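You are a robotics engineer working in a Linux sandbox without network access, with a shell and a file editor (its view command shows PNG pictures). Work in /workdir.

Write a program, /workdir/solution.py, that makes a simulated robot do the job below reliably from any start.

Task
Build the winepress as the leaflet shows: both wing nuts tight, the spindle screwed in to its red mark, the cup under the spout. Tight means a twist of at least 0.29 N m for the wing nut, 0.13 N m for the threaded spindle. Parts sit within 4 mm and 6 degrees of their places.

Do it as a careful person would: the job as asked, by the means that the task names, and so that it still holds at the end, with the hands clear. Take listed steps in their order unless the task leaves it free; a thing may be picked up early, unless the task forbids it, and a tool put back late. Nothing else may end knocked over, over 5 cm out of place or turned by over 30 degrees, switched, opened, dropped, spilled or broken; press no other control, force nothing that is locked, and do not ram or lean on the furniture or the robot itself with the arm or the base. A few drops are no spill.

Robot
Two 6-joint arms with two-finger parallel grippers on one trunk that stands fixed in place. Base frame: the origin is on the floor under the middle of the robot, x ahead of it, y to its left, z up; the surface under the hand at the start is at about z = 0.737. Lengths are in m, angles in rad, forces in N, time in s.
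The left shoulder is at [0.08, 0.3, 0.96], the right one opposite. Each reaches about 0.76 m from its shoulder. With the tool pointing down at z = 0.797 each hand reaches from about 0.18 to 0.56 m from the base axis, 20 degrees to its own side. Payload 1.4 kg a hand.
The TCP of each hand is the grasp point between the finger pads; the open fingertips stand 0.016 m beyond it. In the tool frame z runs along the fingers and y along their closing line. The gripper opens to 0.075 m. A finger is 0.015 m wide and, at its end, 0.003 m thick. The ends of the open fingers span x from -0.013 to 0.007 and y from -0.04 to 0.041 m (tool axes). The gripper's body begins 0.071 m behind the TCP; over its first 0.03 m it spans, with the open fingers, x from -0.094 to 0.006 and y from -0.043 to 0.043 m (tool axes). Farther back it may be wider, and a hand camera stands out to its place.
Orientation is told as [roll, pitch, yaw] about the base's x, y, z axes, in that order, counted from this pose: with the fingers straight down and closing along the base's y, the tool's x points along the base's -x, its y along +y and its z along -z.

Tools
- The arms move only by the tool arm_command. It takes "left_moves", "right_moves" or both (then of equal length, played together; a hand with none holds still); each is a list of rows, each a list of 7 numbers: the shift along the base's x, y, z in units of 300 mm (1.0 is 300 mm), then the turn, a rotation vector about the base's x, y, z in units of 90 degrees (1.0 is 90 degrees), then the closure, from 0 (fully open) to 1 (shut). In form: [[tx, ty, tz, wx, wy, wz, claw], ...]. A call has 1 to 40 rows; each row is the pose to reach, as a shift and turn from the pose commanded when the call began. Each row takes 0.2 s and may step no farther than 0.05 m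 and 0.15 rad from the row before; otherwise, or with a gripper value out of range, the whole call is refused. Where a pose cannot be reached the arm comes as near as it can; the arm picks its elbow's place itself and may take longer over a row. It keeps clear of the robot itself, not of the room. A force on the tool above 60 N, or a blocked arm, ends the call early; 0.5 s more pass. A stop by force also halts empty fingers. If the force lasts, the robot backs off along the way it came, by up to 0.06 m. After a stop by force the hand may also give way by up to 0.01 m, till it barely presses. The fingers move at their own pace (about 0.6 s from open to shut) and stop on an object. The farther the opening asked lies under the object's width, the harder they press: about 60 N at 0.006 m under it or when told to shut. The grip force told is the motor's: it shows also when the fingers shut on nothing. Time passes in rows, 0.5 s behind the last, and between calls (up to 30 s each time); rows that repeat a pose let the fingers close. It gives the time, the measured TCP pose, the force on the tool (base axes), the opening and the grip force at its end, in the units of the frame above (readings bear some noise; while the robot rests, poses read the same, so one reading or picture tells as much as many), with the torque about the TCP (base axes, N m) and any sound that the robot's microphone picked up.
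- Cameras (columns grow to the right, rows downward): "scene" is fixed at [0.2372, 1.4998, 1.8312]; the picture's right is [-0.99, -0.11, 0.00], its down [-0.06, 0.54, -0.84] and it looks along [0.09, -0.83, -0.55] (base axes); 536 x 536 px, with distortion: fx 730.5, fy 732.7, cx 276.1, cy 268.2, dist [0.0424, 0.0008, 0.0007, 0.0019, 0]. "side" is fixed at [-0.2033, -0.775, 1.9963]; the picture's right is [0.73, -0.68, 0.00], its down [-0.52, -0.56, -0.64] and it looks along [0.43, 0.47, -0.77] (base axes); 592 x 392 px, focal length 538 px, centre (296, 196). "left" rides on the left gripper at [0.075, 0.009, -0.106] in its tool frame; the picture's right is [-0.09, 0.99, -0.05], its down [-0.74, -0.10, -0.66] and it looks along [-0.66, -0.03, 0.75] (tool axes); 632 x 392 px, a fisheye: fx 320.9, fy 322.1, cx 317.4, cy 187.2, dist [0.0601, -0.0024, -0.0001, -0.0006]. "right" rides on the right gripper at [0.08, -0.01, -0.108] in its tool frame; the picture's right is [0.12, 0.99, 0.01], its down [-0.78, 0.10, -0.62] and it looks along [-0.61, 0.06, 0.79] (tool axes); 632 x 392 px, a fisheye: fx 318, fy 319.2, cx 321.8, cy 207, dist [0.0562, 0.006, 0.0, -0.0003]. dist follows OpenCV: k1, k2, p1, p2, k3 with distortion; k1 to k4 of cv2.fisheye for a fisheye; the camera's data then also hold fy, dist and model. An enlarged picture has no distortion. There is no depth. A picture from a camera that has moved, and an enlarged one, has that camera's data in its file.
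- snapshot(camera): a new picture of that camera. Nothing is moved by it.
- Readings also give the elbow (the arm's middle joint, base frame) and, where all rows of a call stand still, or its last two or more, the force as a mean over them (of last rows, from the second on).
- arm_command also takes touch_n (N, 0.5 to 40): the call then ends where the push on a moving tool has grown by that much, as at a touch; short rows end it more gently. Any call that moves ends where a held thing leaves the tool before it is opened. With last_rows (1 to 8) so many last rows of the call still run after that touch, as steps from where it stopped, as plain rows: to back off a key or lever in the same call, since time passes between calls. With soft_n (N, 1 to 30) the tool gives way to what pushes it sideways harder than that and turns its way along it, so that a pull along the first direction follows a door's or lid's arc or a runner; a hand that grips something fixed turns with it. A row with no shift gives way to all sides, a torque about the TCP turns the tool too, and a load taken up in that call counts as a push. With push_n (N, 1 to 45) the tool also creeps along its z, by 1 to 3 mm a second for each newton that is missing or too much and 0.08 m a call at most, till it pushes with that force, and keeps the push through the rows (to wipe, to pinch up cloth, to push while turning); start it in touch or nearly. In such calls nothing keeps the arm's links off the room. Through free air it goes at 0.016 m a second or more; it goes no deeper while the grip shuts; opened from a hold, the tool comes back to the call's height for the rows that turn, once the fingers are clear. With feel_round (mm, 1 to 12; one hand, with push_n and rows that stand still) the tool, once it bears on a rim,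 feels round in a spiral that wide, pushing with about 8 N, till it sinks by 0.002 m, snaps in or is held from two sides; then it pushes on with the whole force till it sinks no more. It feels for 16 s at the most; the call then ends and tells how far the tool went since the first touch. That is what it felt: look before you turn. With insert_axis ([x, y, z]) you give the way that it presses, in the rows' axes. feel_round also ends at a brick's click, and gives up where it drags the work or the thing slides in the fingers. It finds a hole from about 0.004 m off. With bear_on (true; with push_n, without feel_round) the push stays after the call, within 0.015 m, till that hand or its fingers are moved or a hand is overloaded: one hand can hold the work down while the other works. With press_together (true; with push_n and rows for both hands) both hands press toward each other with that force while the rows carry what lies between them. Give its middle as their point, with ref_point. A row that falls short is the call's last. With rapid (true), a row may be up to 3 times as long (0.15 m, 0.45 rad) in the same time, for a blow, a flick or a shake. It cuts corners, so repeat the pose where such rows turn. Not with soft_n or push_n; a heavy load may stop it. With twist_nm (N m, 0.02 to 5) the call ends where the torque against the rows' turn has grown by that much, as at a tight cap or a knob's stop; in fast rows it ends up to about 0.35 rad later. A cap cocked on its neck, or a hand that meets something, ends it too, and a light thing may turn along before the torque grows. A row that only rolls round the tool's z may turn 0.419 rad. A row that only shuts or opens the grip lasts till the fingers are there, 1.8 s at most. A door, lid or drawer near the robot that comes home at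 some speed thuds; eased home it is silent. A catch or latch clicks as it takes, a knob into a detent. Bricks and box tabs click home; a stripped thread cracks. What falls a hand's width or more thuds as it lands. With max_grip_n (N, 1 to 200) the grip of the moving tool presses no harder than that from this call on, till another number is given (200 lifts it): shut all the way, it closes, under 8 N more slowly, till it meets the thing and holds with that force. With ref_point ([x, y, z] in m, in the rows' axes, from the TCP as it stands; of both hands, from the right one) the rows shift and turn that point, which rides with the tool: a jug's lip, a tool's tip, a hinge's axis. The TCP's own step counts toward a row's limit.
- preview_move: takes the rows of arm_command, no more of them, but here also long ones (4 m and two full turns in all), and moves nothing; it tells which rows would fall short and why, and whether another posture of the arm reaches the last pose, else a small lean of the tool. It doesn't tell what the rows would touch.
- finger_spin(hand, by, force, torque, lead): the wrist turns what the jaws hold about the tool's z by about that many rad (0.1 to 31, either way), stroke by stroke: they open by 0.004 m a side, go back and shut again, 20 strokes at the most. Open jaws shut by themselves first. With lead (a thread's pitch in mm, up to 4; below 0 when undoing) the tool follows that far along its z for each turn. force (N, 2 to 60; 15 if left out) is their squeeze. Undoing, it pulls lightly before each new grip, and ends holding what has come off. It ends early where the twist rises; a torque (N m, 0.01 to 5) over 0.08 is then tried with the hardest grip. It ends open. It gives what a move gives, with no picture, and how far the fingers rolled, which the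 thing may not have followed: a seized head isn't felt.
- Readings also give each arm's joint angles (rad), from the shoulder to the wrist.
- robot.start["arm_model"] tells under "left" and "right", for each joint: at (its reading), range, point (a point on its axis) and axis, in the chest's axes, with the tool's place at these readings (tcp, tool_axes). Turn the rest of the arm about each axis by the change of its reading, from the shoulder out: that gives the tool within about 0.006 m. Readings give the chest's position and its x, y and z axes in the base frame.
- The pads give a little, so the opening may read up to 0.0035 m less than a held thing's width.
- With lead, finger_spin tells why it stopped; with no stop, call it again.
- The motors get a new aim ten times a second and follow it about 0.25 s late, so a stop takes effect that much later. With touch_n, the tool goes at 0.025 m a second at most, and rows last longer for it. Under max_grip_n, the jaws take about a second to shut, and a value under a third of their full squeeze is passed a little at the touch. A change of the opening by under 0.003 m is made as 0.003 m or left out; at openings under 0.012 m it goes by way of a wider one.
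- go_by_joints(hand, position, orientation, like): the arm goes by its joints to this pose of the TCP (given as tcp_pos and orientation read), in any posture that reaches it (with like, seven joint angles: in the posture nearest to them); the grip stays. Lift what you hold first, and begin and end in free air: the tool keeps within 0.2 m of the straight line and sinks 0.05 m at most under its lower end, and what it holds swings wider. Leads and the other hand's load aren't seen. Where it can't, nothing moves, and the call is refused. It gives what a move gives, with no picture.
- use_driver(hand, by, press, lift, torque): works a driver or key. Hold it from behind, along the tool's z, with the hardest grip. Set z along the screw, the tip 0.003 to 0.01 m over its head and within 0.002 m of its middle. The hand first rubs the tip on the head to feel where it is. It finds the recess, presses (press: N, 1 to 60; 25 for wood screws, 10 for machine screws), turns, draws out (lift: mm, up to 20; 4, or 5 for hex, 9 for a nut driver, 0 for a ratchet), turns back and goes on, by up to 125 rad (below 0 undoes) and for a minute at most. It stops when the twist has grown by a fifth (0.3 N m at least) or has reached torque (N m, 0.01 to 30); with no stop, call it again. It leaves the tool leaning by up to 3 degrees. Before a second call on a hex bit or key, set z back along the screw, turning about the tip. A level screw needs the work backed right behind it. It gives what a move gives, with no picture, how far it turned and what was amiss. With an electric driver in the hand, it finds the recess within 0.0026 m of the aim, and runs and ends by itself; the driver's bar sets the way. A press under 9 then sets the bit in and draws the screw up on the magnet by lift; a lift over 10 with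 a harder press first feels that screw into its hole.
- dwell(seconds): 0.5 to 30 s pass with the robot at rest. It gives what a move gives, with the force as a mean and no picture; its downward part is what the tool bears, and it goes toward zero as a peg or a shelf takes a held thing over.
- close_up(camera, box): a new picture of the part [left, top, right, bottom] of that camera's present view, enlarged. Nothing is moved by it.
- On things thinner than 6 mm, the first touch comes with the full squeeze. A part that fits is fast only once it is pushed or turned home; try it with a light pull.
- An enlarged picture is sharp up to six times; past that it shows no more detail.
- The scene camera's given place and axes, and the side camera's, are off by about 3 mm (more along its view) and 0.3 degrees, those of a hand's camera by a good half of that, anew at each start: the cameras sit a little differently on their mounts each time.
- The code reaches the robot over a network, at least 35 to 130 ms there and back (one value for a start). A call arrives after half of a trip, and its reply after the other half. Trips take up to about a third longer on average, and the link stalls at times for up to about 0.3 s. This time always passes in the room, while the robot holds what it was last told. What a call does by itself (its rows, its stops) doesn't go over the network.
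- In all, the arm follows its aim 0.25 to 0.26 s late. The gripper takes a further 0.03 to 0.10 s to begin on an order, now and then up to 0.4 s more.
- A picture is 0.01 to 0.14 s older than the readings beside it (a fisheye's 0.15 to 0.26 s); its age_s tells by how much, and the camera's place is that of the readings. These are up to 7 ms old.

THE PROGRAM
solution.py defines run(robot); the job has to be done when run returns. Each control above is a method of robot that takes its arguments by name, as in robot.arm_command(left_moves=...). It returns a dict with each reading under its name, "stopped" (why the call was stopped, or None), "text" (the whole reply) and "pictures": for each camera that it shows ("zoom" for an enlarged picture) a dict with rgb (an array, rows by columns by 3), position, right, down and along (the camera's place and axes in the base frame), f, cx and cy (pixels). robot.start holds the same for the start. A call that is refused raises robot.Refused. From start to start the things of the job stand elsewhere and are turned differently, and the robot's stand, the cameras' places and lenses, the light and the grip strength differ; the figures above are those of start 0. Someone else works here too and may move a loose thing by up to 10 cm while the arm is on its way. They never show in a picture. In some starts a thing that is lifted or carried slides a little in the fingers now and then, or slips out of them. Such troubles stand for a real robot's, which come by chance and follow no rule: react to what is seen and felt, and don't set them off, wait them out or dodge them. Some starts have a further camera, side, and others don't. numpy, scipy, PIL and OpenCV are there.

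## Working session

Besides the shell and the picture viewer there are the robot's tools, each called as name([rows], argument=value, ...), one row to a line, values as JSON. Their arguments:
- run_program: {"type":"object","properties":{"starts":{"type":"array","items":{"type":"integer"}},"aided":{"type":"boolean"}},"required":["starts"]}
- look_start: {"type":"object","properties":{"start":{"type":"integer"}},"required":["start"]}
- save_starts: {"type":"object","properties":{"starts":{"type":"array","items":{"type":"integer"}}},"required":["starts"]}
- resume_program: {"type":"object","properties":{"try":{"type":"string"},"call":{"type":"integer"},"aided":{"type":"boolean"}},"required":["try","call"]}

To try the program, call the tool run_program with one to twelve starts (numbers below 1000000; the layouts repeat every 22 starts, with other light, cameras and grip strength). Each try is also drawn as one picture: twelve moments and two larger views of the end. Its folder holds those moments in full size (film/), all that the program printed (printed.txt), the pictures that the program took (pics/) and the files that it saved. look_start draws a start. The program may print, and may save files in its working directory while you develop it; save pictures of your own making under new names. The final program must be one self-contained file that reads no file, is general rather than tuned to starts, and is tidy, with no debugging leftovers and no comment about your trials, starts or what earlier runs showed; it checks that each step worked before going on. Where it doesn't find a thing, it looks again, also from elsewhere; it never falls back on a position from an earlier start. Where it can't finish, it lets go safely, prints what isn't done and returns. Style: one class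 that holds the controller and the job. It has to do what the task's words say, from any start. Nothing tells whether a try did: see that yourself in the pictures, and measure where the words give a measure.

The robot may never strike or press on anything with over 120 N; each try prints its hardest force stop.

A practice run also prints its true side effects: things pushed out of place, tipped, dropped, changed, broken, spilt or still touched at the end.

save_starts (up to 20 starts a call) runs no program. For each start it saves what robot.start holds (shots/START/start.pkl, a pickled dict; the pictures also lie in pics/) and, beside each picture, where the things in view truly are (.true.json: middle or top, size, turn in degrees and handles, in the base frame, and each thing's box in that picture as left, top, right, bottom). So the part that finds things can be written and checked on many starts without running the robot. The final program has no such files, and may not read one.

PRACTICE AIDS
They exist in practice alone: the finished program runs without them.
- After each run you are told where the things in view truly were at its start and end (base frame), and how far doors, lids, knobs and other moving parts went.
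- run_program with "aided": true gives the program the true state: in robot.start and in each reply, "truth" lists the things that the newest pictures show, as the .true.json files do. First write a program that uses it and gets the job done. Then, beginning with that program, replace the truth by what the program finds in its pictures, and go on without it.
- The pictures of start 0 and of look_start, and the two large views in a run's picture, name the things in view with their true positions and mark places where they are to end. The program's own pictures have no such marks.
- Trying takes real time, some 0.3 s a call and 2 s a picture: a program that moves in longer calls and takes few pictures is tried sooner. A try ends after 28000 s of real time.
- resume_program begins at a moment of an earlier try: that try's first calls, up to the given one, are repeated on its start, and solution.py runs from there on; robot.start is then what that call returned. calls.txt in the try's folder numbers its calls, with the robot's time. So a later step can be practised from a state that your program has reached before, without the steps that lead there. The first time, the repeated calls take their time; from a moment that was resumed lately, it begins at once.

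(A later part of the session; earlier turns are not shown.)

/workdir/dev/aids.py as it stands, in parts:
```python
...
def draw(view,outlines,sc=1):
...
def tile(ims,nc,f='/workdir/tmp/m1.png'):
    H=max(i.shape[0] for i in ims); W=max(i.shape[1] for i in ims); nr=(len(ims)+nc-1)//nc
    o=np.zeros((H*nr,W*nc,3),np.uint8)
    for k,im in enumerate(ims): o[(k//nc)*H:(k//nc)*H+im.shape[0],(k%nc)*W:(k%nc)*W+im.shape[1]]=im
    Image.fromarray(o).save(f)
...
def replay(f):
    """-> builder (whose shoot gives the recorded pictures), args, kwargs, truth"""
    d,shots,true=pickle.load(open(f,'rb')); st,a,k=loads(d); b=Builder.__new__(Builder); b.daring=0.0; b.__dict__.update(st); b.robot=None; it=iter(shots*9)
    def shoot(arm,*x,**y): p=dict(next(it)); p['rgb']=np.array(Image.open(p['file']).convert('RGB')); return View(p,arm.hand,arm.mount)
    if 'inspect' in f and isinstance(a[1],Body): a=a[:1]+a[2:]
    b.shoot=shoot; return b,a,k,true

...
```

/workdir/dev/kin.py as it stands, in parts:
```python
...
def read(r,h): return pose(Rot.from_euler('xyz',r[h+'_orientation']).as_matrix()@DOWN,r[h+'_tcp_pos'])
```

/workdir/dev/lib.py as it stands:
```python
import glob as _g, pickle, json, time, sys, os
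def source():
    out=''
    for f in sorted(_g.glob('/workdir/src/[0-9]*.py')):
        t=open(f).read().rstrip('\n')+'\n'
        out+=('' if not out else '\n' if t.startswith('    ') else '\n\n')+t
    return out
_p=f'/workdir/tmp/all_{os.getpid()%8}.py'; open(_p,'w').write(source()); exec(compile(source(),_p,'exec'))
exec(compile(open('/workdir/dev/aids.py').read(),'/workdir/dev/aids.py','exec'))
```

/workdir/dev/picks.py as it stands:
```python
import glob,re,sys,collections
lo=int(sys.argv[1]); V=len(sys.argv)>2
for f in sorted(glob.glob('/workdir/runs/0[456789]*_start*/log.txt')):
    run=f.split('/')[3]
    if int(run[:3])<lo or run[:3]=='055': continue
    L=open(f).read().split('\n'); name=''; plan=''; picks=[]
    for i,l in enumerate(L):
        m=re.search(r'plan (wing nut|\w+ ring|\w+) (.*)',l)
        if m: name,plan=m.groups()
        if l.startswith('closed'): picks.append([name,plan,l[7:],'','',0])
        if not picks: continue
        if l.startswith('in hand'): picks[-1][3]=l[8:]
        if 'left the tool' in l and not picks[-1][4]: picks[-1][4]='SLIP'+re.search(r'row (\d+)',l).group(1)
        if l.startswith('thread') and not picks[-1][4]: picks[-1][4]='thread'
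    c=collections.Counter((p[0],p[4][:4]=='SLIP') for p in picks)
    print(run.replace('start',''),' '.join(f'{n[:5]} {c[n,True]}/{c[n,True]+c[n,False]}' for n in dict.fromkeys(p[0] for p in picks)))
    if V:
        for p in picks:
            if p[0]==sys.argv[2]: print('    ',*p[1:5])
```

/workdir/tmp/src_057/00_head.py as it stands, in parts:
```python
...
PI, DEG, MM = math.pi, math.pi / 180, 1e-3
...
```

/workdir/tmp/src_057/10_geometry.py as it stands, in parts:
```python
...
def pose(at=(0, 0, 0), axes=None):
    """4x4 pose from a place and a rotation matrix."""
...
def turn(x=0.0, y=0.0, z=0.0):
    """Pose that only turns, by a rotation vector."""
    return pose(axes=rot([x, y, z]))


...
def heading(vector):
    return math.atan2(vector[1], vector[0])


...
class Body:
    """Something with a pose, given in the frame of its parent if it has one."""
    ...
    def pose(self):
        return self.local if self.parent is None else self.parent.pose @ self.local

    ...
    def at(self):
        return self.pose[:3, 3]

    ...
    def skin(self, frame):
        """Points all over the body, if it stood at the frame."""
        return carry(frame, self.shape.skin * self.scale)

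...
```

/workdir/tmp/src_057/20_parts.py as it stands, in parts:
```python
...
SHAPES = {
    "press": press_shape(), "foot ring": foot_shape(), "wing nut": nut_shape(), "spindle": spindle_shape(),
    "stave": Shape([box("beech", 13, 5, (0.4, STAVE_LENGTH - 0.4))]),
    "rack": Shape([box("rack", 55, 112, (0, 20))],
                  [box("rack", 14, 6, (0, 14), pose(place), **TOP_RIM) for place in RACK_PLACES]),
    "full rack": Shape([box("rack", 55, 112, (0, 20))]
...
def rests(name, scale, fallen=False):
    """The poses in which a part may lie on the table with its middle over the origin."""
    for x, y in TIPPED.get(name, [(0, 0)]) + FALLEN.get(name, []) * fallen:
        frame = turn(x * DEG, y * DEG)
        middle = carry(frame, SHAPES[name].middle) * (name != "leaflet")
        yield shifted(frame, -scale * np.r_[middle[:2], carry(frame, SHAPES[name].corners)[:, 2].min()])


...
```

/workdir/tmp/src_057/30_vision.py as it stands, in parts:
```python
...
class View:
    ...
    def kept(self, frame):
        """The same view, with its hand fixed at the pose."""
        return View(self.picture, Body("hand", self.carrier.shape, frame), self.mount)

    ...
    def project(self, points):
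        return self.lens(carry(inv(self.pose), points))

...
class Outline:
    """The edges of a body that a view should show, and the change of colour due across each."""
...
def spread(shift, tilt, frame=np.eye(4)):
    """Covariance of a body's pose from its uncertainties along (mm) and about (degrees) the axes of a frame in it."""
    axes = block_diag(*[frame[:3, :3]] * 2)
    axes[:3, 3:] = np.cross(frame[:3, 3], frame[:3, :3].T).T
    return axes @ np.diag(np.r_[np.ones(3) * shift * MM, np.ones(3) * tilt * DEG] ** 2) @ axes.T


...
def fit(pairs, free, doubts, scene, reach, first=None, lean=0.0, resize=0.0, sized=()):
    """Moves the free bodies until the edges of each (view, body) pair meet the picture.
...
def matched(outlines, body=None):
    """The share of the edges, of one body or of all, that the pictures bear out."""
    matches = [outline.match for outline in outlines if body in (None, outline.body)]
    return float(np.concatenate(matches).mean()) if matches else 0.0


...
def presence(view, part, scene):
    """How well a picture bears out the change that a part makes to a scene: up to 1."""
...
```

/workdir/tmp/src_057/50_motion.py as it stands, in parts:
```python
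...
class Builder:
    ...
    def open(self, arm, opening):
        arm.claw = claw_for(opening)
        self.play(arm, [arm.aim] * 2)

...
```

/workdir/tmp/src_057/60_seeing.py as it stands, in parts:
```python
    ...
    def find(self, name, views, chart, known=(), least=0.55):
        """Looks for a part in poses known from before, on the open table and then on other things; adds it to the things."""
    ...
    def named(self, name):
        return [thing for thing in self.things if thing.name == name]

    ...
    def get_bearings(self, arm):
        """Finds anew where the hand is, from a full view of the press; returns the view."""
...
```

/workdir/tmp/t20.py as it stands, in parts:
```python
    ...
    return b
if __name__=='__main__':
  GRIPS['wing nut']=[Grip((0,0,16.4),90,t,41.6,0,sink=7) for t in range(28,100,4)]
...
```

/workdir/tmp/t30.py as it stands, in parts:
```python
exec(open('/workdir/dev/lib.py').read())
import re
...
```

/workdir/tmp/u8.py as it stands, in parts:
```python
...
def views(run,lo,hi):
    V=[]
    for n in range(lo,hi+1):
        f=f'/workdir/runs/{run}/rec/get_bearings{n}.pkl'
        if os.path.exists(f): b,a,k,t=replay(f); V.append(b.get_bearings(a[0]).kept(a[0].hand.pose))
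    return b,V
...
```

View /workdir/tmp/m2.png

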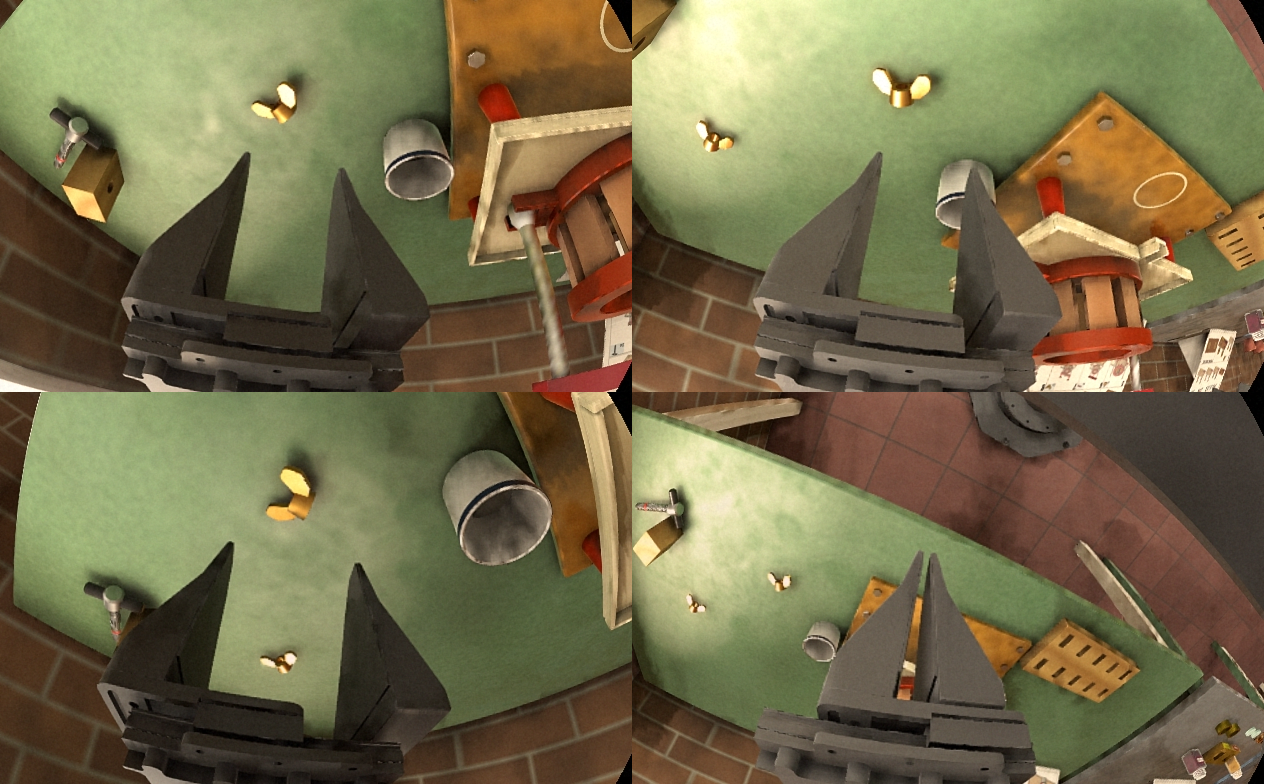

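```bash
cd /workdir; cat src/30_vision.py
```

```text
# ---------------------------------------------------------------- pictures

def tone(rgb):
    """Log colour as (red against green, yellow against blue, brightness): light only shifts it."""
    logs = np.log(np.asarray(rgb, np.float32) + 10)
    return logs @ np.array([[1, 0.4, 0.12], [-1, 0.4, 0.12], [0, -0.8, 0.12]], np.float32)


TONES = np.array([tone(rgb) if rgb else np.full(3, np.nan) for rgb in COLOURS.values()])
GLINTS = np.array([tone((245, 215, 115)) if name == "brass" else TONES[index] for name, index in PAINT.items()])


class View:
    """One picture, with its lens and the body that carries the camera."""

    def __init__(self, picture, carrier, mount):
        self.picture, self.carrier, self.mount = picture, carrier, mount
        self.rgb = cv2.GaussianBlur(picture["rgb"].astype(np.float32), (0, 0), 0.7)
        self.tones = tone(cv2.GaussianBlur(self.rgb, (0, 0), 1.0))
        self.size = np.array(self.rgb.shape[1::-1])
        self.focal = np.array([picture["f"], picture.get("fy", picture["f"])])
        self.centre = np.array([picture["cx"], picture["cy"]]) - 0.5

    @property
    def pose(self):
        return self.carrier.pose @ self.mount

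    @property
    def eye(self):
        return self.pose[:3, 3]

    def kept(self, frame):
        """The same view, with its hand fixed at the pose."""
        return View(self.picture, Body("hand", self.carrier.shape, frame), self.mount)

    def sees(self, scene):
        return scene + [self.carrier] * (self.carrier.shape is not None and self.carrier not in scene)

    def lens(self, local):
        """Pixels of points given in the camera's axes."""
        model, k = self.picture.get("model"), self.picture.get("dist")
        if model == "fisheye":
            side = np.hypot(local[..., :1], local[..., 1:2]) + 1e-12
            angle = np.minimum(np.arctan2(side, local[..., 2:]), 1.6)
            square = angle * angle
            flat = local[..., :2] * (angle / side * (1 + square * (k[0] + square * (k[1] + square * (k[2] + square * k[3])))))
        else:
            flat = local[..., :2] / np.maximum(local[..., 2:], 1e-4)
            if model == "radial":
                square = np.sum(flat ** 2, -1, keepdims=True)
                skew = np.array([k[3], k[2]])
                flat = flat * (np.polyval([k[4], k[1], k[0], 1], square) + 2 * (flat @ skew)[..., None]) + skew * square
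        return flat * self.focal + self.centre

    def project(self, points):
        return self.lens(carry(inv(self.pose), points))

    def rays(self, pixels):
        """Unit directions in the room of the given pixels."""
        flat = (pixels - self.centre) / self.focal
        for _ in range(8):
            side = norm(flat, axis=-1, keepdims=True) + 1e-12
            fisheye = self.picture.get("model") == "fisheye"
            local = np.concatenate([flat, side / np.tan(side) if fisheye else np.ones_like(side)], -1)
            flat = flat + 0.9 * (pixels - self.lens(local)) / self.focal
        return unit(local) @ self.pose[:3, :3].T

    def inside(self, pixels, margin=2):
        return np.all((pixels > margin) & (pixels < self.size - 1 - margin), -1)

    def sample(self, pixels, image=None):
        grid = np.clip(pixels, -5, 5000).astype(np.float32)
        return cv2.remap(self.rgb if image is None else image, grid, None, cv2.INTER_LINEAR,
                         borderMode=cv2.BORDER_REPLICATE)


class Outline:
    """The edges of a body that a view should show, and the change of colour due across each."""

    def __init__(self, view, body, scene, most=500):
        self.view, self.body = view, body
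        eye, shape = view.eye, body.shape
        local_eye = carry(inv(body.pose), eye) / body.scale
        edges = np.vstack([shape.edges] + [s.contour(local_eye) for s in shape.solids if s.radii])
        points, along = body.point(edges[:, :3]), edges[:, 3:] @ body.pose[:3, :3].T
        rays, far = unit(points - eye), norm(points - eye, axis=1)
        across = np.cross(rays, along)
        keep = np.flatnonzero(view.inside(view.project(points)) & (norm(across, axis=1) > 0.25) & (far > 0.05))
        keep = keep[cast(scene, eye, rays[keep], 0.25)[0] > far[keep] - 0.1 * MM]
        if len(keep) > most:
            keep = keep[np.linspace(0, len(keep) - 1, most).astype(int)]
        points, across, far = points[keep], unit(across[keep]), far[keep]
        aside = across * np.maximum(0.7 * MM, 1.2 * far / view.focal[0])[:, None]
        (far0, paint0, face0), (far1, paint1, face1) = [cast(scene, eye, unit(points + way * aside - eye))
                                                        for way in (-1, 1)]
        jump = np.abs(np.minimum(far0, 9) - np.minimum(far1, 9)) > 12 * norm(aside, axis=1)
        real = (paint0 != paint1) | (np.sum(face0 * face1, 1) < 0.7) | jump
        self.local, self.across = edges[keep[real], :3], across[real]
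        self.changes = np.array([(tones[paint1] - tones[paint0])[real] for tones in (TONES, GLINTS)])
        self.plain = (paint0 == paint1)[real]
        mirror = ((paint0 == PAINT["steel"]) | (paint1 == PAINT["steel"]))[real]
        self.known = norm(np.nan_to_num(self.changes[0]), axis=1) > np.where(mirror, 0.55, 0.2)
        self.changes[:, ~self.known] = 0
        self.pixels = view.project(points[real])
        direction = unit(view.project(points[real] + 1e-4 * along[keep[real]]) - self.pixels)
        self.normal = direction[:, ::-1] * [1, -1]
        gain = np.sum(self.normal * (view.project(points[real] + 1e-4 * self.across) - self.pixels), 1) / 1e-4
        self.normal *= np.sign(gain)[:, None]
        self.gain = np.abs(gain)  # pixels to the metre
        self.found = self.worth = self.match = None

    def __len__(self):
        return len(self.local)

    def likeness(self, change):
        """How well measured changes of tone (points by samples by 3) agree with the expected ones: 0 to 1."""
        due = self.changes[:1 + (self.body.name == "wing nut"), :, None]
        part = np.sum(change * due, -1) / (np.sum(due * due, -1) + 1e-6)
        size = np.sum(change * change, -1)
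        aligned = part ** 2 * np.sum(due * due, -1) / (size + 1e-6)
        coloured = np.max(np.clip(1.4 * part, 0, 1) * aligned, 0)
        some = size / (size + 0.07 ** 2)
        grey = np.where(self.plain[:, None], np.exp(-(change[..., 0] / 0.4) ** 2), 1)
        return np.where(self.known[:, None], np.maximum(coloured, 0.04 * some), 0.45 * some * grey)

    def search(self, reach):
        """Finds the likeliest edges within the reach (m) on both sides of each point."""
        half = int(np.clip(reach * np.median(self.gain), 3, 70)) + 3
        steps = np.arange(-half, half + 1)
        line = self.pixels[:, None] + steps[:, None] * self.normal[:, None]
        along = self.normal[:, None, ::-1] * [1, -1]
        rgb = sum(self.view.sample(line + way * along) for way in (-2, 0, 2)) / 3
        slope = norm(rgb[:, 2:] - rgb[:, :-2], axis=-1)
        before, here, after = slope[:, :-2], slope[:, 1:-1], slope[:, 2:]
        tones = tone(rgb)
        worth = self.likeness(tones[:, 4:] - tones[:, :-4])
        worth *= (here > before) & (here >= after) & (here > 4) & self.view.inside(line[:, 2:-2])
        place = steps[2:-2] + 0.5 * (after - before) / np.maximum(2 * here - before - after, 1e-3)
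        best = np.argsort(-worth, 1)[:, :6]
        self.found, self.worth = np.take_along_axis(place, best, 1), np.take_along_axis(worth, best, 1)

    def misfit(self, blur):
        """For each point: where it is, how its misfit changes as it moves, the misfit (px) and its weight."""
        points = self.body.point(self.local)
        probes = self.view.project(points[:, None] + 1e-5 * np.r_[np.zeros((1, 3)), np.eye(3)])
        sideways = np.sum((probes - self.pixels[:, None]) * self.normal[:, None], -1)
        slope = (sideways[:, 1:] - sideways[:, :1]) / 1e-5
        gaps = self.found - sideways[:, :1]
        spread = np.hypot(0.8, blur * self.gain)
        votes = self.worth * np.exp(-0.5 * np.minimum((gaps / spread[:, None]) ** 2, 60))
        total = votes.sum(1)
        self.match = total / (total + 0.15)
        miss = np.sum(votes * gaps, 1) / (total + 1e-9)
        return points, slope, miss, self.match / spread ** 2 / (1 + len(self) / 100)


def spread(shift, tilt, frame=np.eye(4)):
    """Covariance of a body's pose from its uncertainties along (mm) and about (degrees) the axes of a frame in it."""
    axes = block_diag(*[frame[:3, :3]] * 2)
    axes[:3, 3:] = np.cross(frame[:3, 3], frame[:3, :3].T).T
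    return axes @ np.diag(np.r_[np.ones(3) * shift * MM, np.ones(3) * tilt * DEG] ** 2) @ axes.T


def level_spread(body, shift, yaw, loose=0.2):
    """Covariance, in its own axes, of a body that can slide and turn on a level surface."""
    return spread([shift, shift, loose], [loose, loose, yaw], inv(body.pose) @ pose(body.middle))


def equations(outlines, free, blur):
    """Normal equations of the edge misfits in the poses of the free bodies; the last unknown is the size."""
    matrix, vector = np.zeros((6 * len(free) + 1,) * 2), np.zeros(6 * len(free) + 1)
    for outline in outlines:
        points, slope, miss, weight = outline.misfit(blur)
        rows = np.zeros((len(points), len(vector)))
        for link, sign in ((outline.body, 1), (outline.view.carrier, -1)):
            while link is not None:
                if link in free:
                    frame, first = link.pose, 6 * free.index(link)
                    rows[:, first:first + 3] += sign * slope @ frame[:3, :3]
                    rows[:, first + 3:first + 6] += sign * np.cross(points - frame[:3, 3], slope) @ frame[:3, :3]
                link = link.parent
        rows[:, -1] = np.sum(slope * (points - outline.body.at), 1)
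        matrix += rows.T @ (rows * weight[:, None])
        vector += rows.T @ (miss * weight)
    return matrix, vector


def fit(pairs, free, doubts, scene, reach, first=None, lean=0.0, resize=0.0, sized=()):
    """Moves the free bodies until the edges of each (view, body) pair meet the picture.

    They are held to their first poses, plus the lean, by the covariances in doubts. The sized ones may grow or shrink together.
    Returns the final outlines and the covariance of all unknowns."""
    first = first or [body.local for body in free]
    stiffness = np.linalg.inv(block_diag(*doubts, resize ** 2) + 1e-14 * np.eye(6 * len(free) + 1))
    grown, matrix, outlines = 0.0, 0 * stiffness, []
    rounds = max(2, math.ceil(math.log(reach / MM) / math.log(2.5)) + 1)
    for wide in np.geomspace(reach, MM, rounds):
        outlines = [Outline(view, body, view.sees(scene + [body] * (body not in scene))) for view, body in pairs]
        outlines = [outline for outline in outlines if len(outline) > 5]
        for outline in outlines:
            outline.search(1.3 * wide)
        for blur in wide * np.array([0.6, 0.5, 0.4, 0.3, 0.3, 0.3]):
            matrix, vector = equations(outlines, free, blur)
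            strayed = np.concatenate([offset(start, body.local) for start, body in zip(first, free)] + [[grown]])
            step = np.linalg.solve(matrix + stiffness, vector - stiffness @ (strayed - lean))
            for k, body in enumerate(free):
                body.local = nudged(body.local, step[6 * k:6 * k + 6])
            for body in sized:
                body.scale *= 1 + step[-1]
            grown += step[-1]
    return outlines, np.linalg.inv(matrix + stiffness)


def matched(outlines, body=None):
    """The share of the edges, of one body or of all, that the pictures bear out."""
    matches = [outline.match for outline in outlines if body in (None, outline.body)]
    return float(np.concatenate(matches).mean()) if matches else 0.0


def moments(tones, weight=1.0):
    """Tones with their squares and a one, all weighted."""
    square = np.einsum("...k,...k", tones, tones)[..., None]
    return (np.concatenate([tones, square, np.ones_like(square)], -1) * weight).astype(np.float32)


def agreement(seen, due):
    """How alike each seen pattern of tones (as moments) is to the one due, apart from the light: up to 1."""
    sums = moments(due).T @ seen
    means = sums / (sums[:, 4:, 4:] + 1e-6)
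    seen_mean, due_mean = means[:, 4, :3], means[:, :3, 4]
    both = np.trace(means[:, :3, :3], axis1=1, axis2=2) - np.sum(seen_mean * due_mean, 1)
    seen_size, due_size = means[:, 4, 3] - np.sum(seen_mean ** 2, 1), means[:, 3, 4] - np.sum(due_mean ** 2, 1)
    return both / np.sqrt(np.abs(due_size * (seen_size + 0.06 * due_size)) + 1e-7)


def patches(view, bodies, scene, count=400):
    """Points on and about the bodies with the tone that each should show."""
    rng = np.random.default_rng(0)
    points = np.vstack([body.point(body.shape.edges[rng.integers(len(body.shape.edges), size=count), :3])
                        + rng.normal(0, 0.002 + 0.08 * body.radius, (count, 3)) for body in bodies])
    rays = unit(rng.permutation(points[view.inside(view.project(points))])[:count] - view.eye)
    depth, paint, _ = cast(view.sees(scene), view.eye, rays)
    plain = (paint != PAINT["unknown"]) & (paint != PAINT["dark"])
    return view.eye + rays[plain] * depth[plain, None], TONES[paint[plain]]


def align(views, bodies, mover, doubt, scene, rounds=7):
    """Moves one body, within its covariance, to where the pictures' colours fit the bodies best; tells how well."""
    samples = [(view, *patches(view, bodies, scene)) for view in views if bodies]
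    samples = [(view, carry(inv(mover.pose), points), due) for view, points, due in samples if len(points) > 40]
    if not samples:
        return 0.0
    rng, mean, stiffness = np.random.default_rng(0), np.zeros(6), np.linalg.inv(doubt)
    for _ in range(rounds):
        twists = rng.multivariate_normal(mean, doubt, 200)
        turns, scores = Rotation.from_rotvec(twists[:, 3:]).as_matrix(), []
        for view, local, due in samples:
            if mover is view.carrier:
                moved = (local - twists[:, None, :3]) @ turns
            else:
                moved = local @ turns.transpose(0, 2, 1) + twists[:, None, :3]
            pixels = view.lens(carry(inv(view.pose) @ mover.pose, moved).astype(np.float32))
            scores.append(agreement(moments(view.sample(pixels, view.tones)), due))
        score = np.average(scores, 0, [len(due) for _, _, due in samples])
        best = twists[np.argsort(0.001 * np.sum(twists @ stiffness * twists, 1) - score)[:16]]
        mean, doubt = best.mean(0), np.cov(best.T) + 0.15 * doubt
    mover.local = nudged(mover.local, mean)
    return float(score.max())


def contrast(change):
    """Changes of tone as two of hue and one of any kind, in which slight ones count nearly as much as stark ones."""
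    hue, light = change[..., :2], change[..., 2:]
    size = norm(np.concatenate([hue, np.maximum(light, -0.5 * light)], -1), axis=-1, keepdims=True)
    return np.concatenate([hue, size], -1) * size / (size ** 2 + 0.15 ** 2)


def presence(view, part, scene):
    """How well a picture bears out the change that a part makes to a scene: up to 1."""
    points, due = patches(view, [part], scene + [part])
    behind = cast(view.sees(scene), view.eye, unit(points - view.eye))[1]
    bare = TONES[np.where(behind > 0, behind, PAINT["green"])]
    beside = np.all(due == bare, 1)
    if beside.sum() < 20:
        return 0.0
    change = view.sample(view.project(points)[None], view.tones) - bare
    alike = agreement(moments(contrast(change - np.median(change[0, beside], 0))), contrast(due - bare))[0]
    return float(alike) * min(1.0, 2 * np.sum(behind[~beside] > 0) / (np.sum(~beside) + 1))


class Chart:
    """The tones that several views show in the cells of a grid, at the table's height and in layers above it."""

    CELL, LAYER, CORNER, COUNTS = 0.004, 0.01, np.array([0.0, -1.0]), (280, 500)

    def __init__(self, views, level, hidden):
        self.places = np.dstack([np.dstack(np.indices(self.COUNTS)) * self.CELL + self.CORNER, np.full(self.COUNTS, level)])
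        tones, total = [np.zeros((9, *self.COUNTS, count), np.float32) for count in (3, 1)]
        for view in views:
            coarse = np.stack(np.mgrid[2:view.size[1]:4, 2:view.size[0]:4][::-1], -1)
            clear = np.isinf(cast(view.sees(hidden), view.eye, view.rays(coarse.reshape(-1, 2)))[0])
            clear = cv2.erode(clear.reshape(coarse.shape[:2]).astype(np.float32), np.ones((3, 3)))
            clear = cv2.resize(clear, tuple(view.size)) * (view.rgb.max(-1) > 6)
            clear *= np.clip(-cv2.blur(np.minimum(view.tones[..., 0], 0), (45, 45)) / 0.2, 0.3, 1) ** 2  # less in glare
            for layer in range(len(tones)):
                points = self.places + layer * self.LAYER * UP
                pixels = view.project(points)
                weight = view.sample(pixels, clear) * view.inside(pixels) * (0.5 / norm(points - view.eye, axis=-1)) ** 4
                seen = view.sample(pixels, view.tones)
                if not layer:
                    ground = seen[80:190, 120:360][weight[80:190, 120:360] > 0]
                    if len(ground) <= 300:
                        break
                    green = np.median(ground[ground[:, 0] <= np.percentile(ground[:, 0], 60)], 0)
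                tones[layer] += (seen - green) * weight[..., None]
                total[layer] += weight[..., None]
        self.tones, self.known = tones / (total + 1e-6), np.minimum(total / 0.03, 1)
        for within in (0.15, 0.1, 0.1):  # tones count from the green round about, whatever the light there
            self.green = (norm(self.tones[0], axis=-1) < within) & (self.known[0, ..., 0] > 0.1)
            sums = cv2.GaussianBlur(moments(self.tones[0], self.green[..., None]), (0, 0), 9)
            self.tones -= sums[..., :3] / (sums[..., 4:] + 0.1)
        self.range = np.ones(self.COUNTS, bool)  # the cells that are to be searched
        self.open = np.ones(self.COUNTS, bool)  # the cells that nothing known takes up

    def top(self):
        """Places on the green table top."""
        mask = cv2.morphologyEx(self.green.astype(np.uint8), cv2.MORPH_OPEN, np.ones((9, 9), np.uint8))
        _, labels, stats, middles = cv2.connectedComponentsWithStats(mask)
        large = (stats[:, cv2.CC_STAT_AREA] > 600) & (np.abs(middles[:, 0] * self.CELL + self.CORNER[1]) < 0.7)
        return self.places[large[labels] & (mask > 0)]

    def erase(self, cells):
        self.open &= ~cells
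        self.known[:, cells] = 0

    def under(self, body, margin):
        """The cells that a body covers."""
        cells = norm(self.places - body.middle, axis=-1) < body.radius + margin
        cells[cells] = body.distance(self.places[cells] + 0.006 * UP, margin) < margin
        return cells

    def guesses(self, name, rest, scale, count):
        """The likeliest (score, pose) pairs of a part that lies in the open cells."""
        part = Body(name, SHAPES[name], rest, scale=scale)
        rng, skin = np.random.default_rng(0), part.skin(part.pose)
        points = rng.choice(skin[skin[:, 2] < 0.085], 150) + rng.normal(0, 0.005 + 0.08 * part.radius, (150, 3))
        depth, paint, _ = cast([part], 5 * UP, unit(points - 5 * UP))
        low = depth > 4.905
        points, paint = points[low], paint[low]
        layers = np.round(np.clip((5 - depth[low]) / self.LAYER, 0, 8)).astype(int)
        due = contrast(TONES[np.where(paint > 0, paint, PAINT["green"])] - TONES[PAINT["green"]])
        # Beside the part, the table shows in at least one of the layers up to the part's height.
        greenest = norm(self.tones[:layers.max() + 1], axis=-1).argmin(0)[None, ..., None]
        seen = moments(contrast(self.tones), self.known)
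        seen = np.r_[seen, np.take_along_axis(seen, greenest, 0)].reshape(-1, 5)
        layers[paint == 0] = 9
        stride = 1 + int(part.radius / 0.065)
        busy = cv2.blur(self.known[0, ..., 0] * ~self.green, (int(1.5 * part.radius / self.CELL),) * 2) > 0.03
        cells = np.argwhere((self.range & self.open & busy)[::stride, ::stride]) * stride
        period = PERIOD.get(name, PI)
        yaws = np.arange(0, period + 1e-6, np.clip(0.012 / part.radius, 0.12, 0.5)) - period / 2
        scores, strides = np.zeros((len(yaws), len(cells))), np.array([self.COUNTS[1], 1])
        for row, yaw in enumerate(yaws):
            steps = np.round(carry(turn(z=yaw), points)[:, :2] / self.CELL).astype(int) @ strides
            pattern = seen.take((cells @ strides)[:, None] + steps + layers * self.green.size, 0, mode="clip")
            on, beside = [(points_of / points_of.sum()).astype(np.float32) @ pattern for points_of in (paint > 0, paint == 0)]
            bare = self.green.take((cells @ strides)[:, None] + steps[paint > 0], mode="clip").mean(1)
            scores[row] = (agreement(pattern, due) * (on[:, 4] * beside[:, 4]) ** 0.3 * (1 - bare ** 2)
                           - 0.3 * norm(beside[:, :2], axis=1) / (beside[:, 4] + 1e-3))
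        found = []
        while len(found) < count and scores.size and scores.max() > 0.1:
            row, best = np.unravel_index(scores.argmax(), scores.shape)
            found.append((scores.max(), pose(self.places[tuple(cells[best])]) @ turn(z=yaws[row]) @ part.local))
            near = norm(cells - cells[best], axis=1) * self.CELL < 0.01 + 0.4 * part.radius
            scores[np.ix_(np.abs(wrap(yaws - yaws[row], period + 1e-6)) <= period / 8, near)] = 0
        return found
```

```bash
cd /workdir; grep -n "^COLOURS" -A8 src/10_geometry.py; cat > tmp/t31.py <<'EOF'
exec(open('/workdir/dev/lib.py').read())
def closer(run,ns):
    V=[]
    for n in ns:
        b,a,k,_=replay(f'/workdir/runs/{run}/rec/get_bearings{n}.pkl'); v=b.get_bearings(*a); V.append(v.kept(a[0].hand.pose))
    return b,V
def crop(v,at,outl=[],r=40,sc=4):
    u=v.project(at).astype(int); im=np.pad(draw(v,outl,sc),((r*sc,r*sc),(r*sc,r*sc),(0,0))); return im[u[1]*sc:(u[1]+2*r)*sc,u[0]*sc:(u[0]+2*r)*sc]
if __name__=='__main__':
    ims=[]
    for ns in ((757,759),(1429,1431)):
        b,V=closer('057_start91',ns); at=np.array([.514,-.366,.746])
        part=min(b.named('wing nut'),key=lambda p:norm(p.middle-at)); b.things.remove(part)
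        chart=b.chart(V); chart.range&=norm((chart.places-part.middle)[...,:2],axis=-1)<0.13
        ap=b.appraise
        def appraise(p,*a):
            g=p.pose; m=p.middle; b.detail=(); s=ap(p,*a); f=lambda g:(round(math.degrees(math.acos(g[2,2]))),round(math.degrees(heading(g[:3,2]+0.01*g[:3,0]))))
            print((m*1e3).round(),f(g),'->',(p.middle*1e3).round(),f(p.pose),round(s,2),np.round(b.detail,2)); return s
        b.appraise=appraise
        f=b.find('wing nut',V,chart,[part.pose],0.3); print()
        ims+=[crop(v,at,[Outline(v,f,b.scene)]) for v in V]
        u=V[0].project(at).astype(int); P=V[0].picture['rgb'][u[1]-20:u[1]+20,u[0]-25:u[0]+25].reshape(-1,3); print(P[np.argsort(P.sum(1))[[-1,-50,-100,-200,-300,1000]]].tolist())
    tile(ims,4,'/workdir/tmp/m3.png')
EOF
python3 tmp/t31.py 2>&1 | head -50 | cut -c1-160
```

```text
[ 507. -352.  746.] (98, -101) -> [ 514. -365.  746.] (98, -176) 0.72 [0.47 0.25 1.  ]
[ 512. -364.  746.] (98, 177) -> [ 516. -363.  746.] (98, 177) 0.74 [0.47 0.26 1.  ]
[ 508. -360.  745.] (116, -155) -> [ 510. -360.  745.] (116, -162) 0.75 [0.46 0.28 1.03]
[ 520. -368.  749.] (0, -8) -> [ 522. -364.  749.] (0, 6) 0.79 [0.48 0.3  1.01]
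[ 512. -356.  745.] (116, 46) -> [ 520. -358.  745.] (116, 50) 0.66 [0.43 0.23 1.01]
[ 516. -372.  745.] (116, -40) -> [ 521. -369.  745.] (116, -54) 0.86 [0.54 0.32 1.  ]
[ 512. -360.  746.] (98, 46) -> [ 519. -361.  745.] (98, 93) 0.56 [0.3  0.26 0.98]
[ 520. -368.  746.] (98, -69) -> [ 523. -369.  746.] (98, -63) 0.71 [0.46 0.25 1.03]
[ 516. -364.  749.] (0, -65) -> [ 521. -365.  749.] (0, -7) 0.78 [0.49 0.29 1.01]
[ 512. -360.  746.] (98, -126) -> [ 512. -362.  745.] (98, 170) 0.63 [0.43 0.21 0.99]
[ 520. -364.  749.] (0, 49) -> [ 521. -365.  749.] (0, 21) 0.75 [0.48 0.27 1.  ]
[ 512. -364.  745.] (116, 148) -> [ 513. -363.  745.] (116, -168) 0.75 [0.48 0.27 1.01]
[ 516. -368.  745.] (116, -97) -> [ 522. -369.  745.] (116, -70) 0.75 [0.52 0.23 1.01]
[ 470. -229.  749.] (0, 55) -> [ 470. -232.  749.] (0, 52) 0.0 []
[ 474. -219.  749.] (0, -71) -> [ 474. -221.  749.] (0, -64) 0.0 []
[ 476. -225.  749.] (0, 66) -> [ 474. -224.  749.] (0, 69) 0.0 []
[ 477. -225.  749.] (0, 66) -> [ 475. -223.  749.] (0, 69) 0.0 []
[ 527. -226.  749.] (0, 83) -> [ 527. -227.  749.] (0, 83) 0.0 []
[ 527. -224.  749.] (0, 82) -> [ 529. -221.  749.] (0, 71) 0.0 []
[ 568. -286.  750.] (0, -93) -> [ 570. -285.  750.] (0, -90) 0.05 [-0.03  0.12  0.37]
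[ 607. -272.  749.] (98, -31) -> [ 600. -273.  749.] (98, -24) 0.14 [-0.    0.28  0.3 ]
[ 607. -272.  749.] (116, -31) -> [ 602. -274.  749.] (116, -26) 0.13 [-0.    0.22  0.4 ]
[ 607. -272.  753.] (0, -116) -> [ 604. -274.  753.] (0, -112) 0.11 [0.04 0.12 0.47]
[ 582. -291.  749.] (98, 92) -> [ 581. -291.  749.] (98, 103) 0.16 [0.   0.2  0.62]
[ 582. -291.  749.] (116, 92) -> [ 583. -290.  749.] (116, 94) 0.09 [0.01 0.12 0.53]
[ 626. -303.  746.] (98, -123) -> [ 625. -300.  746.] (98, -118) 0.01 [-0.1  0.1  1. ]
[ 626. -303.  745.] (116, -123) -> [ 625. -300.  745.] (116, -118) 0.03 [-0.07  0.1   1.  ]
[ 470. -229.  757.] (46, 68) -> [ 468. -230.  756.] (48, 71) 0.0 []
[ 474. -219.  764.] (2, -51) -> [ 477. -222.  764.] (2, -42) 0.16 [0.04 0.12 1.  ]
[ 476. -225.  759.] (41, 69) -> [ 473. -230.  759.] (39, 74) 0.0 []
[ 477. -225.  758.] (39, 67) -> [ 474. -228.  758.] (35, 70) 0.0 []
[ 527. -226.  748.] (43, 71) -> [ 527. -226.  745.] (40, 75) 0.0 []
[ 527. -224.  750.] (41, 74) -> [ 528. -225.  749.] (37, 77) 0.0 []
[ 568. -286.  750.] (5, 32) -> [ 569. -286.  750.] (5, 40) -0.07 [-0.05  0.1   0.42]
[ 607. -272.  758.] (39, -32) -> [ 602. -274.  755.] (41, -29) -0.01 [0.03 0.14 0.36]
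[ 582. -291.  751.] (95, 92) -> [ 580. -291.  751.] (95, 101) 0.14 [0.01 0.18 0.55]
[ 626. -303.  743.] (99, -123) -> [ 626. -300.  743.] (99, -118) 0.01 [-0.09  0.1   0.97]
wing nut 0.86 0.16 [0.521, -0.369, 0.745]; 
[[255, 255, 235], [255, 253, 229], [253, 254, 226], [251, 252, 217], [252, 252, 177], [185, 164, 89]]
[ 514. -366.  746.] (98, -160) -> [ 511. -359.  745.] (98, -158) 0.73 [0.47 0.25 1.01]
[ 512. -364.  745.] (116, -155) -> [ 511. -359.  745.] (116, -154) 0.78 [0.48 0.3  1.01]
[ 512. -364.  746.] (98, -155) -> [ 511. -359.  745.] (98, -158) 0.71 [0.47 0.25 1.01]
[ 512. -356.  745.] (116, 74) -> [ 512. -362.  745.] (116, 94) 0.53 [0.28 0.25 1.01]
[ 520. -364.  749.] (0, -8) -> [ 521. -364.  750.] (0, -15) 0.74 [0.47 0.26 1.  ]
[ 512. -360.  746.] (98, 46) -> [ 521. -360.  746.] (98, 88) 0.54 [0.3  0.23 1.01]
[ 520. -364.  746.] (98, -40) -> [ 521. -368.  746.] (98, -58) 0.7 [0.47 0.22 1.  ]
[ 508. -352.  749.] (0, 135) -> [ 520. -364.  750.] (0, 165) 0.74 [0.47 0.27 1.  ]
[ 520. -364.  745.] (116, -40) -> [ 522. -369.  745.] (116, -54) 0.79 [0.51 0.28 1.02]
[ 516. -364.  749.] (0, -65) -> [ 520. -364.  750.] (0, -30) 0.75 [0.48 0.27 1.  ]
[ 520. -364.  749.] (0, 49) -> [ 519. -363.  749.] (0, 47) 0.69 [0.45 0.24 1.  ]
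```

View /workdir/tmp/m3.png

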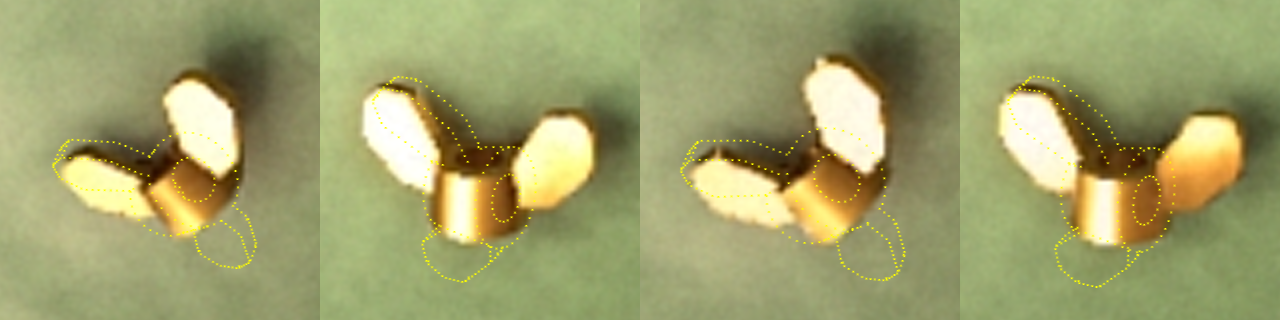

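```bash
cd /workdir; cat > tmp/t32.py <<'EOF'
exec(open('/workdir/tmp/t31.py').read().split("if __name__")[0])
ims=[]
for ns in ((757,759),(1429,1431)):
    b,V=closer('057_start91',ns); at=np.array([.514,-.366,.746])
    part=min(b.named('wing nut'),key=lambda p:norm(p.middle-at)); b.things.remove(part); R=[]
    for yaw in (-80,-65,-50):
      for roll in (-30,-15,0,15,30):
        g=pose([.512,-.362,b.table.at[2]])@turn(z=yaw*DEG)@next(rests('wing nut',b.scale))@turn(z=roll*DEG)
        p=Body('wing nut',SHAPES['wing nut'],g,scale=b.scale); W=[v.kept(v.carrier.pose) for v in V]
        o,_=fit([(v,p) for v in W],[p]+[v.carrier for v in W],[spread(4,15)]+[spread(1.5,.01)]*2,b.scene,0.006)
        R.append((matched(o),p,W,o))
    m,p,W,o=max(R,key=lambda r:r[0])
    print(round(m,2),[round(presence(v,p,b.scene),2) for v in W],((p.middle-[0,0,b.table.at[2]])*1e3).round(1),p.pose[2,:3],round(math.degrees(heading(p.pose[:3,2]))),'low',(p.skin(p.pose)[:,2].min()-b.table.at[2])*1e3)
    ims+=[crop(v,at,o) for v in W]
tile(ims,4,'/workdir/tmp/m4.png')
EOF
python3 tmp/t32.py 2>&1 | head -20 | cut -c1-160
```

```text
0.4 [0.48, 0.42] [ 512.3 -365.7    8.8] [-0.29  0.92 -0.27] -159 low 2.519531039683387
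0.45 [0.44, 0.51] [ 512.9 -365.7    8.8] [-0.23  0.95 -0.22] -157 low 3.9621984702099544
```

View /workdir/tmp/m4.png

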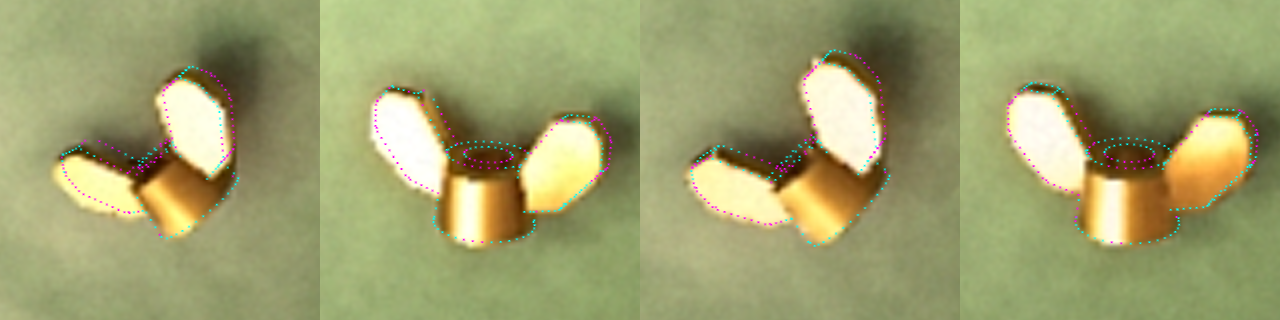

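```bash
cd /workdir; for s in 71 72 73 74 88 99; do echo -n "$s: "; grep "^RES [0-9F]" runs/055_start$s/log.txt | awk '{if($2=="FAIL")printf "FAIL(%s %s) ",$3,$8; else printf "F%s/t%s/r%s/d%s ",$2,$3,$4,($10<$11?$10:$11)}'; echo; done; cat runs/05[3467]*/log.txt | grep -o "^\(wing nut\|spindle\|stave\|foot ring\|top ring\|plate\|beam\|cup\) [0-9.]* [0-9.]* \[[^]]*\]; plan" | sed 's/ ring/ring/; s/wing //' | awk '{a[$1]=a[$1]" "$2} END{for(k in a) print k,a[k]}' | while read k r; do echo -n "$k: "; echo $r | tr ' ' '\n' | sort -n | head -22 | tr '\n' ' '; echo "n=$(echo $r | wc -w)"; done; python3 dev/nut2.py 48 | tail -1; python3 dev/picks.py 57
```

```text
71: F20/t88/r98/d2.9 F10/t88/r98/d2.3 F200/t96/r98/d2.8 F20/t72/r98/d2.2 F10/t80/r98/d1.6 F200/t88/r116/d2.8 
72: F200/t96/r116/d2.7 FAIL(200 slipped) F20/t88/r116/d1.8 FAIL(20 slipped) F10/t48/r0/d8.9 F200/t48/r0/d9.2 F20/t48/r0/d8.1 F10/t48/r0/d8.9 
73: F20/t96/r98/d1.6 F10/t96/r98/d1.5 F200/t80/r98/d1.9 F20/t96/r116/d2.3 F10/t96/r116/d1.8 F200/t96/r116/d1.9 
74: F10/t96/r116/d1.8 FAIL(10 slipped) F200/t96/r98/d1.7 F20/t96/r98/d1.7 FAIL(20 slipped) F10/t88/r98/d1.3 FAIL(10 slipped) F200/t80/r98/d0.4 
88: FAIL(10 is) F200/t88/r98/d1.7 F20/t88/r98/d2.2 F10/t88/r116/d1.9 F200/t96/r116/d1.9 F20/t88/r98/d1.3 
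99: F10/t88/r98/d4.5 F200/t80/r98/d1.4 F20/t80/r98/d1.5 F10/t80/r98/d2.1 F200/t88/r116/d2.2 F20/t88/r116/d2.2 
spindle: 1.15 1.16 1.17 1.17 1.18 1.19 1.22 1.23 1.24 1.24 1.25 1.27 1.27 1.28 1.3 1.31 1.31 1.32 1.32 1.33 1.34 1.36 n=26
nut: 0.75 0.86 0.88 0.9 0.91 0.95 0.96 0.96 0.97 0.98 1.02 1.04 1.04 1.07 1.1 1.12 1.12 1.14 1.19 1.19 1.2 1.2 n=163
beam: 1.49 n=1
plate: 1.33 1.35 1.44 1.45 1.47 1.49 1.54 n=7
topring: 1.62 n=1
footring: 1.38 1.4 1.43 1.44 1.44 1.44 1.45 1.45 1.48 1.49 1.49 1.49 1.5 1.53 1.54 n=15
stave: 0.62 0.8 0.81 0.88 1.0 1.35 1.44 1.45 1.51 1.52 1.53 1.56 1.59 1.6 1.64 n=15
rough 0/0(-1 -6.7) 0/0(-2 -7.5) 0/0(0 -8.7) 0/0(-1 -6.0) 0/18(1 -5.8 SLIP4@45) 0/18(1 -6.8) 0/18(0 -4.5) 180/18(-0 -3.0) 0/18(0 -5.7 SLIP4@73) 0/18(2 -6.7 SLIP4@95) 0/32(2 -6.6) 0/32(3 -3.8) 0/32(2 -6.5) 0/32(1 -6.5) 90/0(-2 -5.6) 90/0(1 -5.4) 90/0(2 -4.9 SLIP14@69) 90/0(-1 -4.7) 90/18(0 -4.9) 90/18(1 -5.3) 90/18(2 -6.0) 90/18(0 -2.7) 90/18(-0 -3.2) 90/18(1 -4.9) 90/18(-0 -3.3) 90/18(0 -3.4) 90/18(1 -3.6) 90/18(1 -3.3) 90/18(2 -2.9) 90/18(2 -4.7) 90/32(3 -5.2) 90/32(3 -5.9) 90/32(7 -8.2 SLIP5@69) 90/32(4 -5.6) 90/32(3 -5.8) 90/40(4 -7.2) 90/40(2 -5.9) 90/40(3 -6.8) 90/46(4 -4.8) 90/46(3 -3.9) 112/0(-0 -7.2)
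057_110 foot  0/1 stave 0/12 top r 0/1 plate 0/1 beam 0/1 wing  0/9 spind 0/1 cup 0/1
057_121 foot  0/2 stave 1/14 top r 0/1 plate 0/1 beam 0/1 wing  0/6 spind 0/1 cup 0/1
057_146 foot  0/1 stave 0/13
057_91 foot  0/2 stave 0/10 top r 0/1 plate 0/3 beam 0/1 wing  0/6
057_93 foot  0/2 stave 0/11 top r 0/1 plate 0/1 beam 0/1 wing  0/5 spind 0/2 cup 0/1
057_94 foot  0/1 stave 0/11 top r 0/1 plate 0/2 beam 0/1 wing  0/6 spind 0/2 cup 0/1
057_95 foot  0/3 stave 0/10 top r 0/1 plate 0/1 beam 0/1 wing  1/4
057_96 foot  0/1 stave 0/12 top r 0/1 plate 0/1 beam 0/1 wing  0/6 spind 0/2 cup 0/1
```

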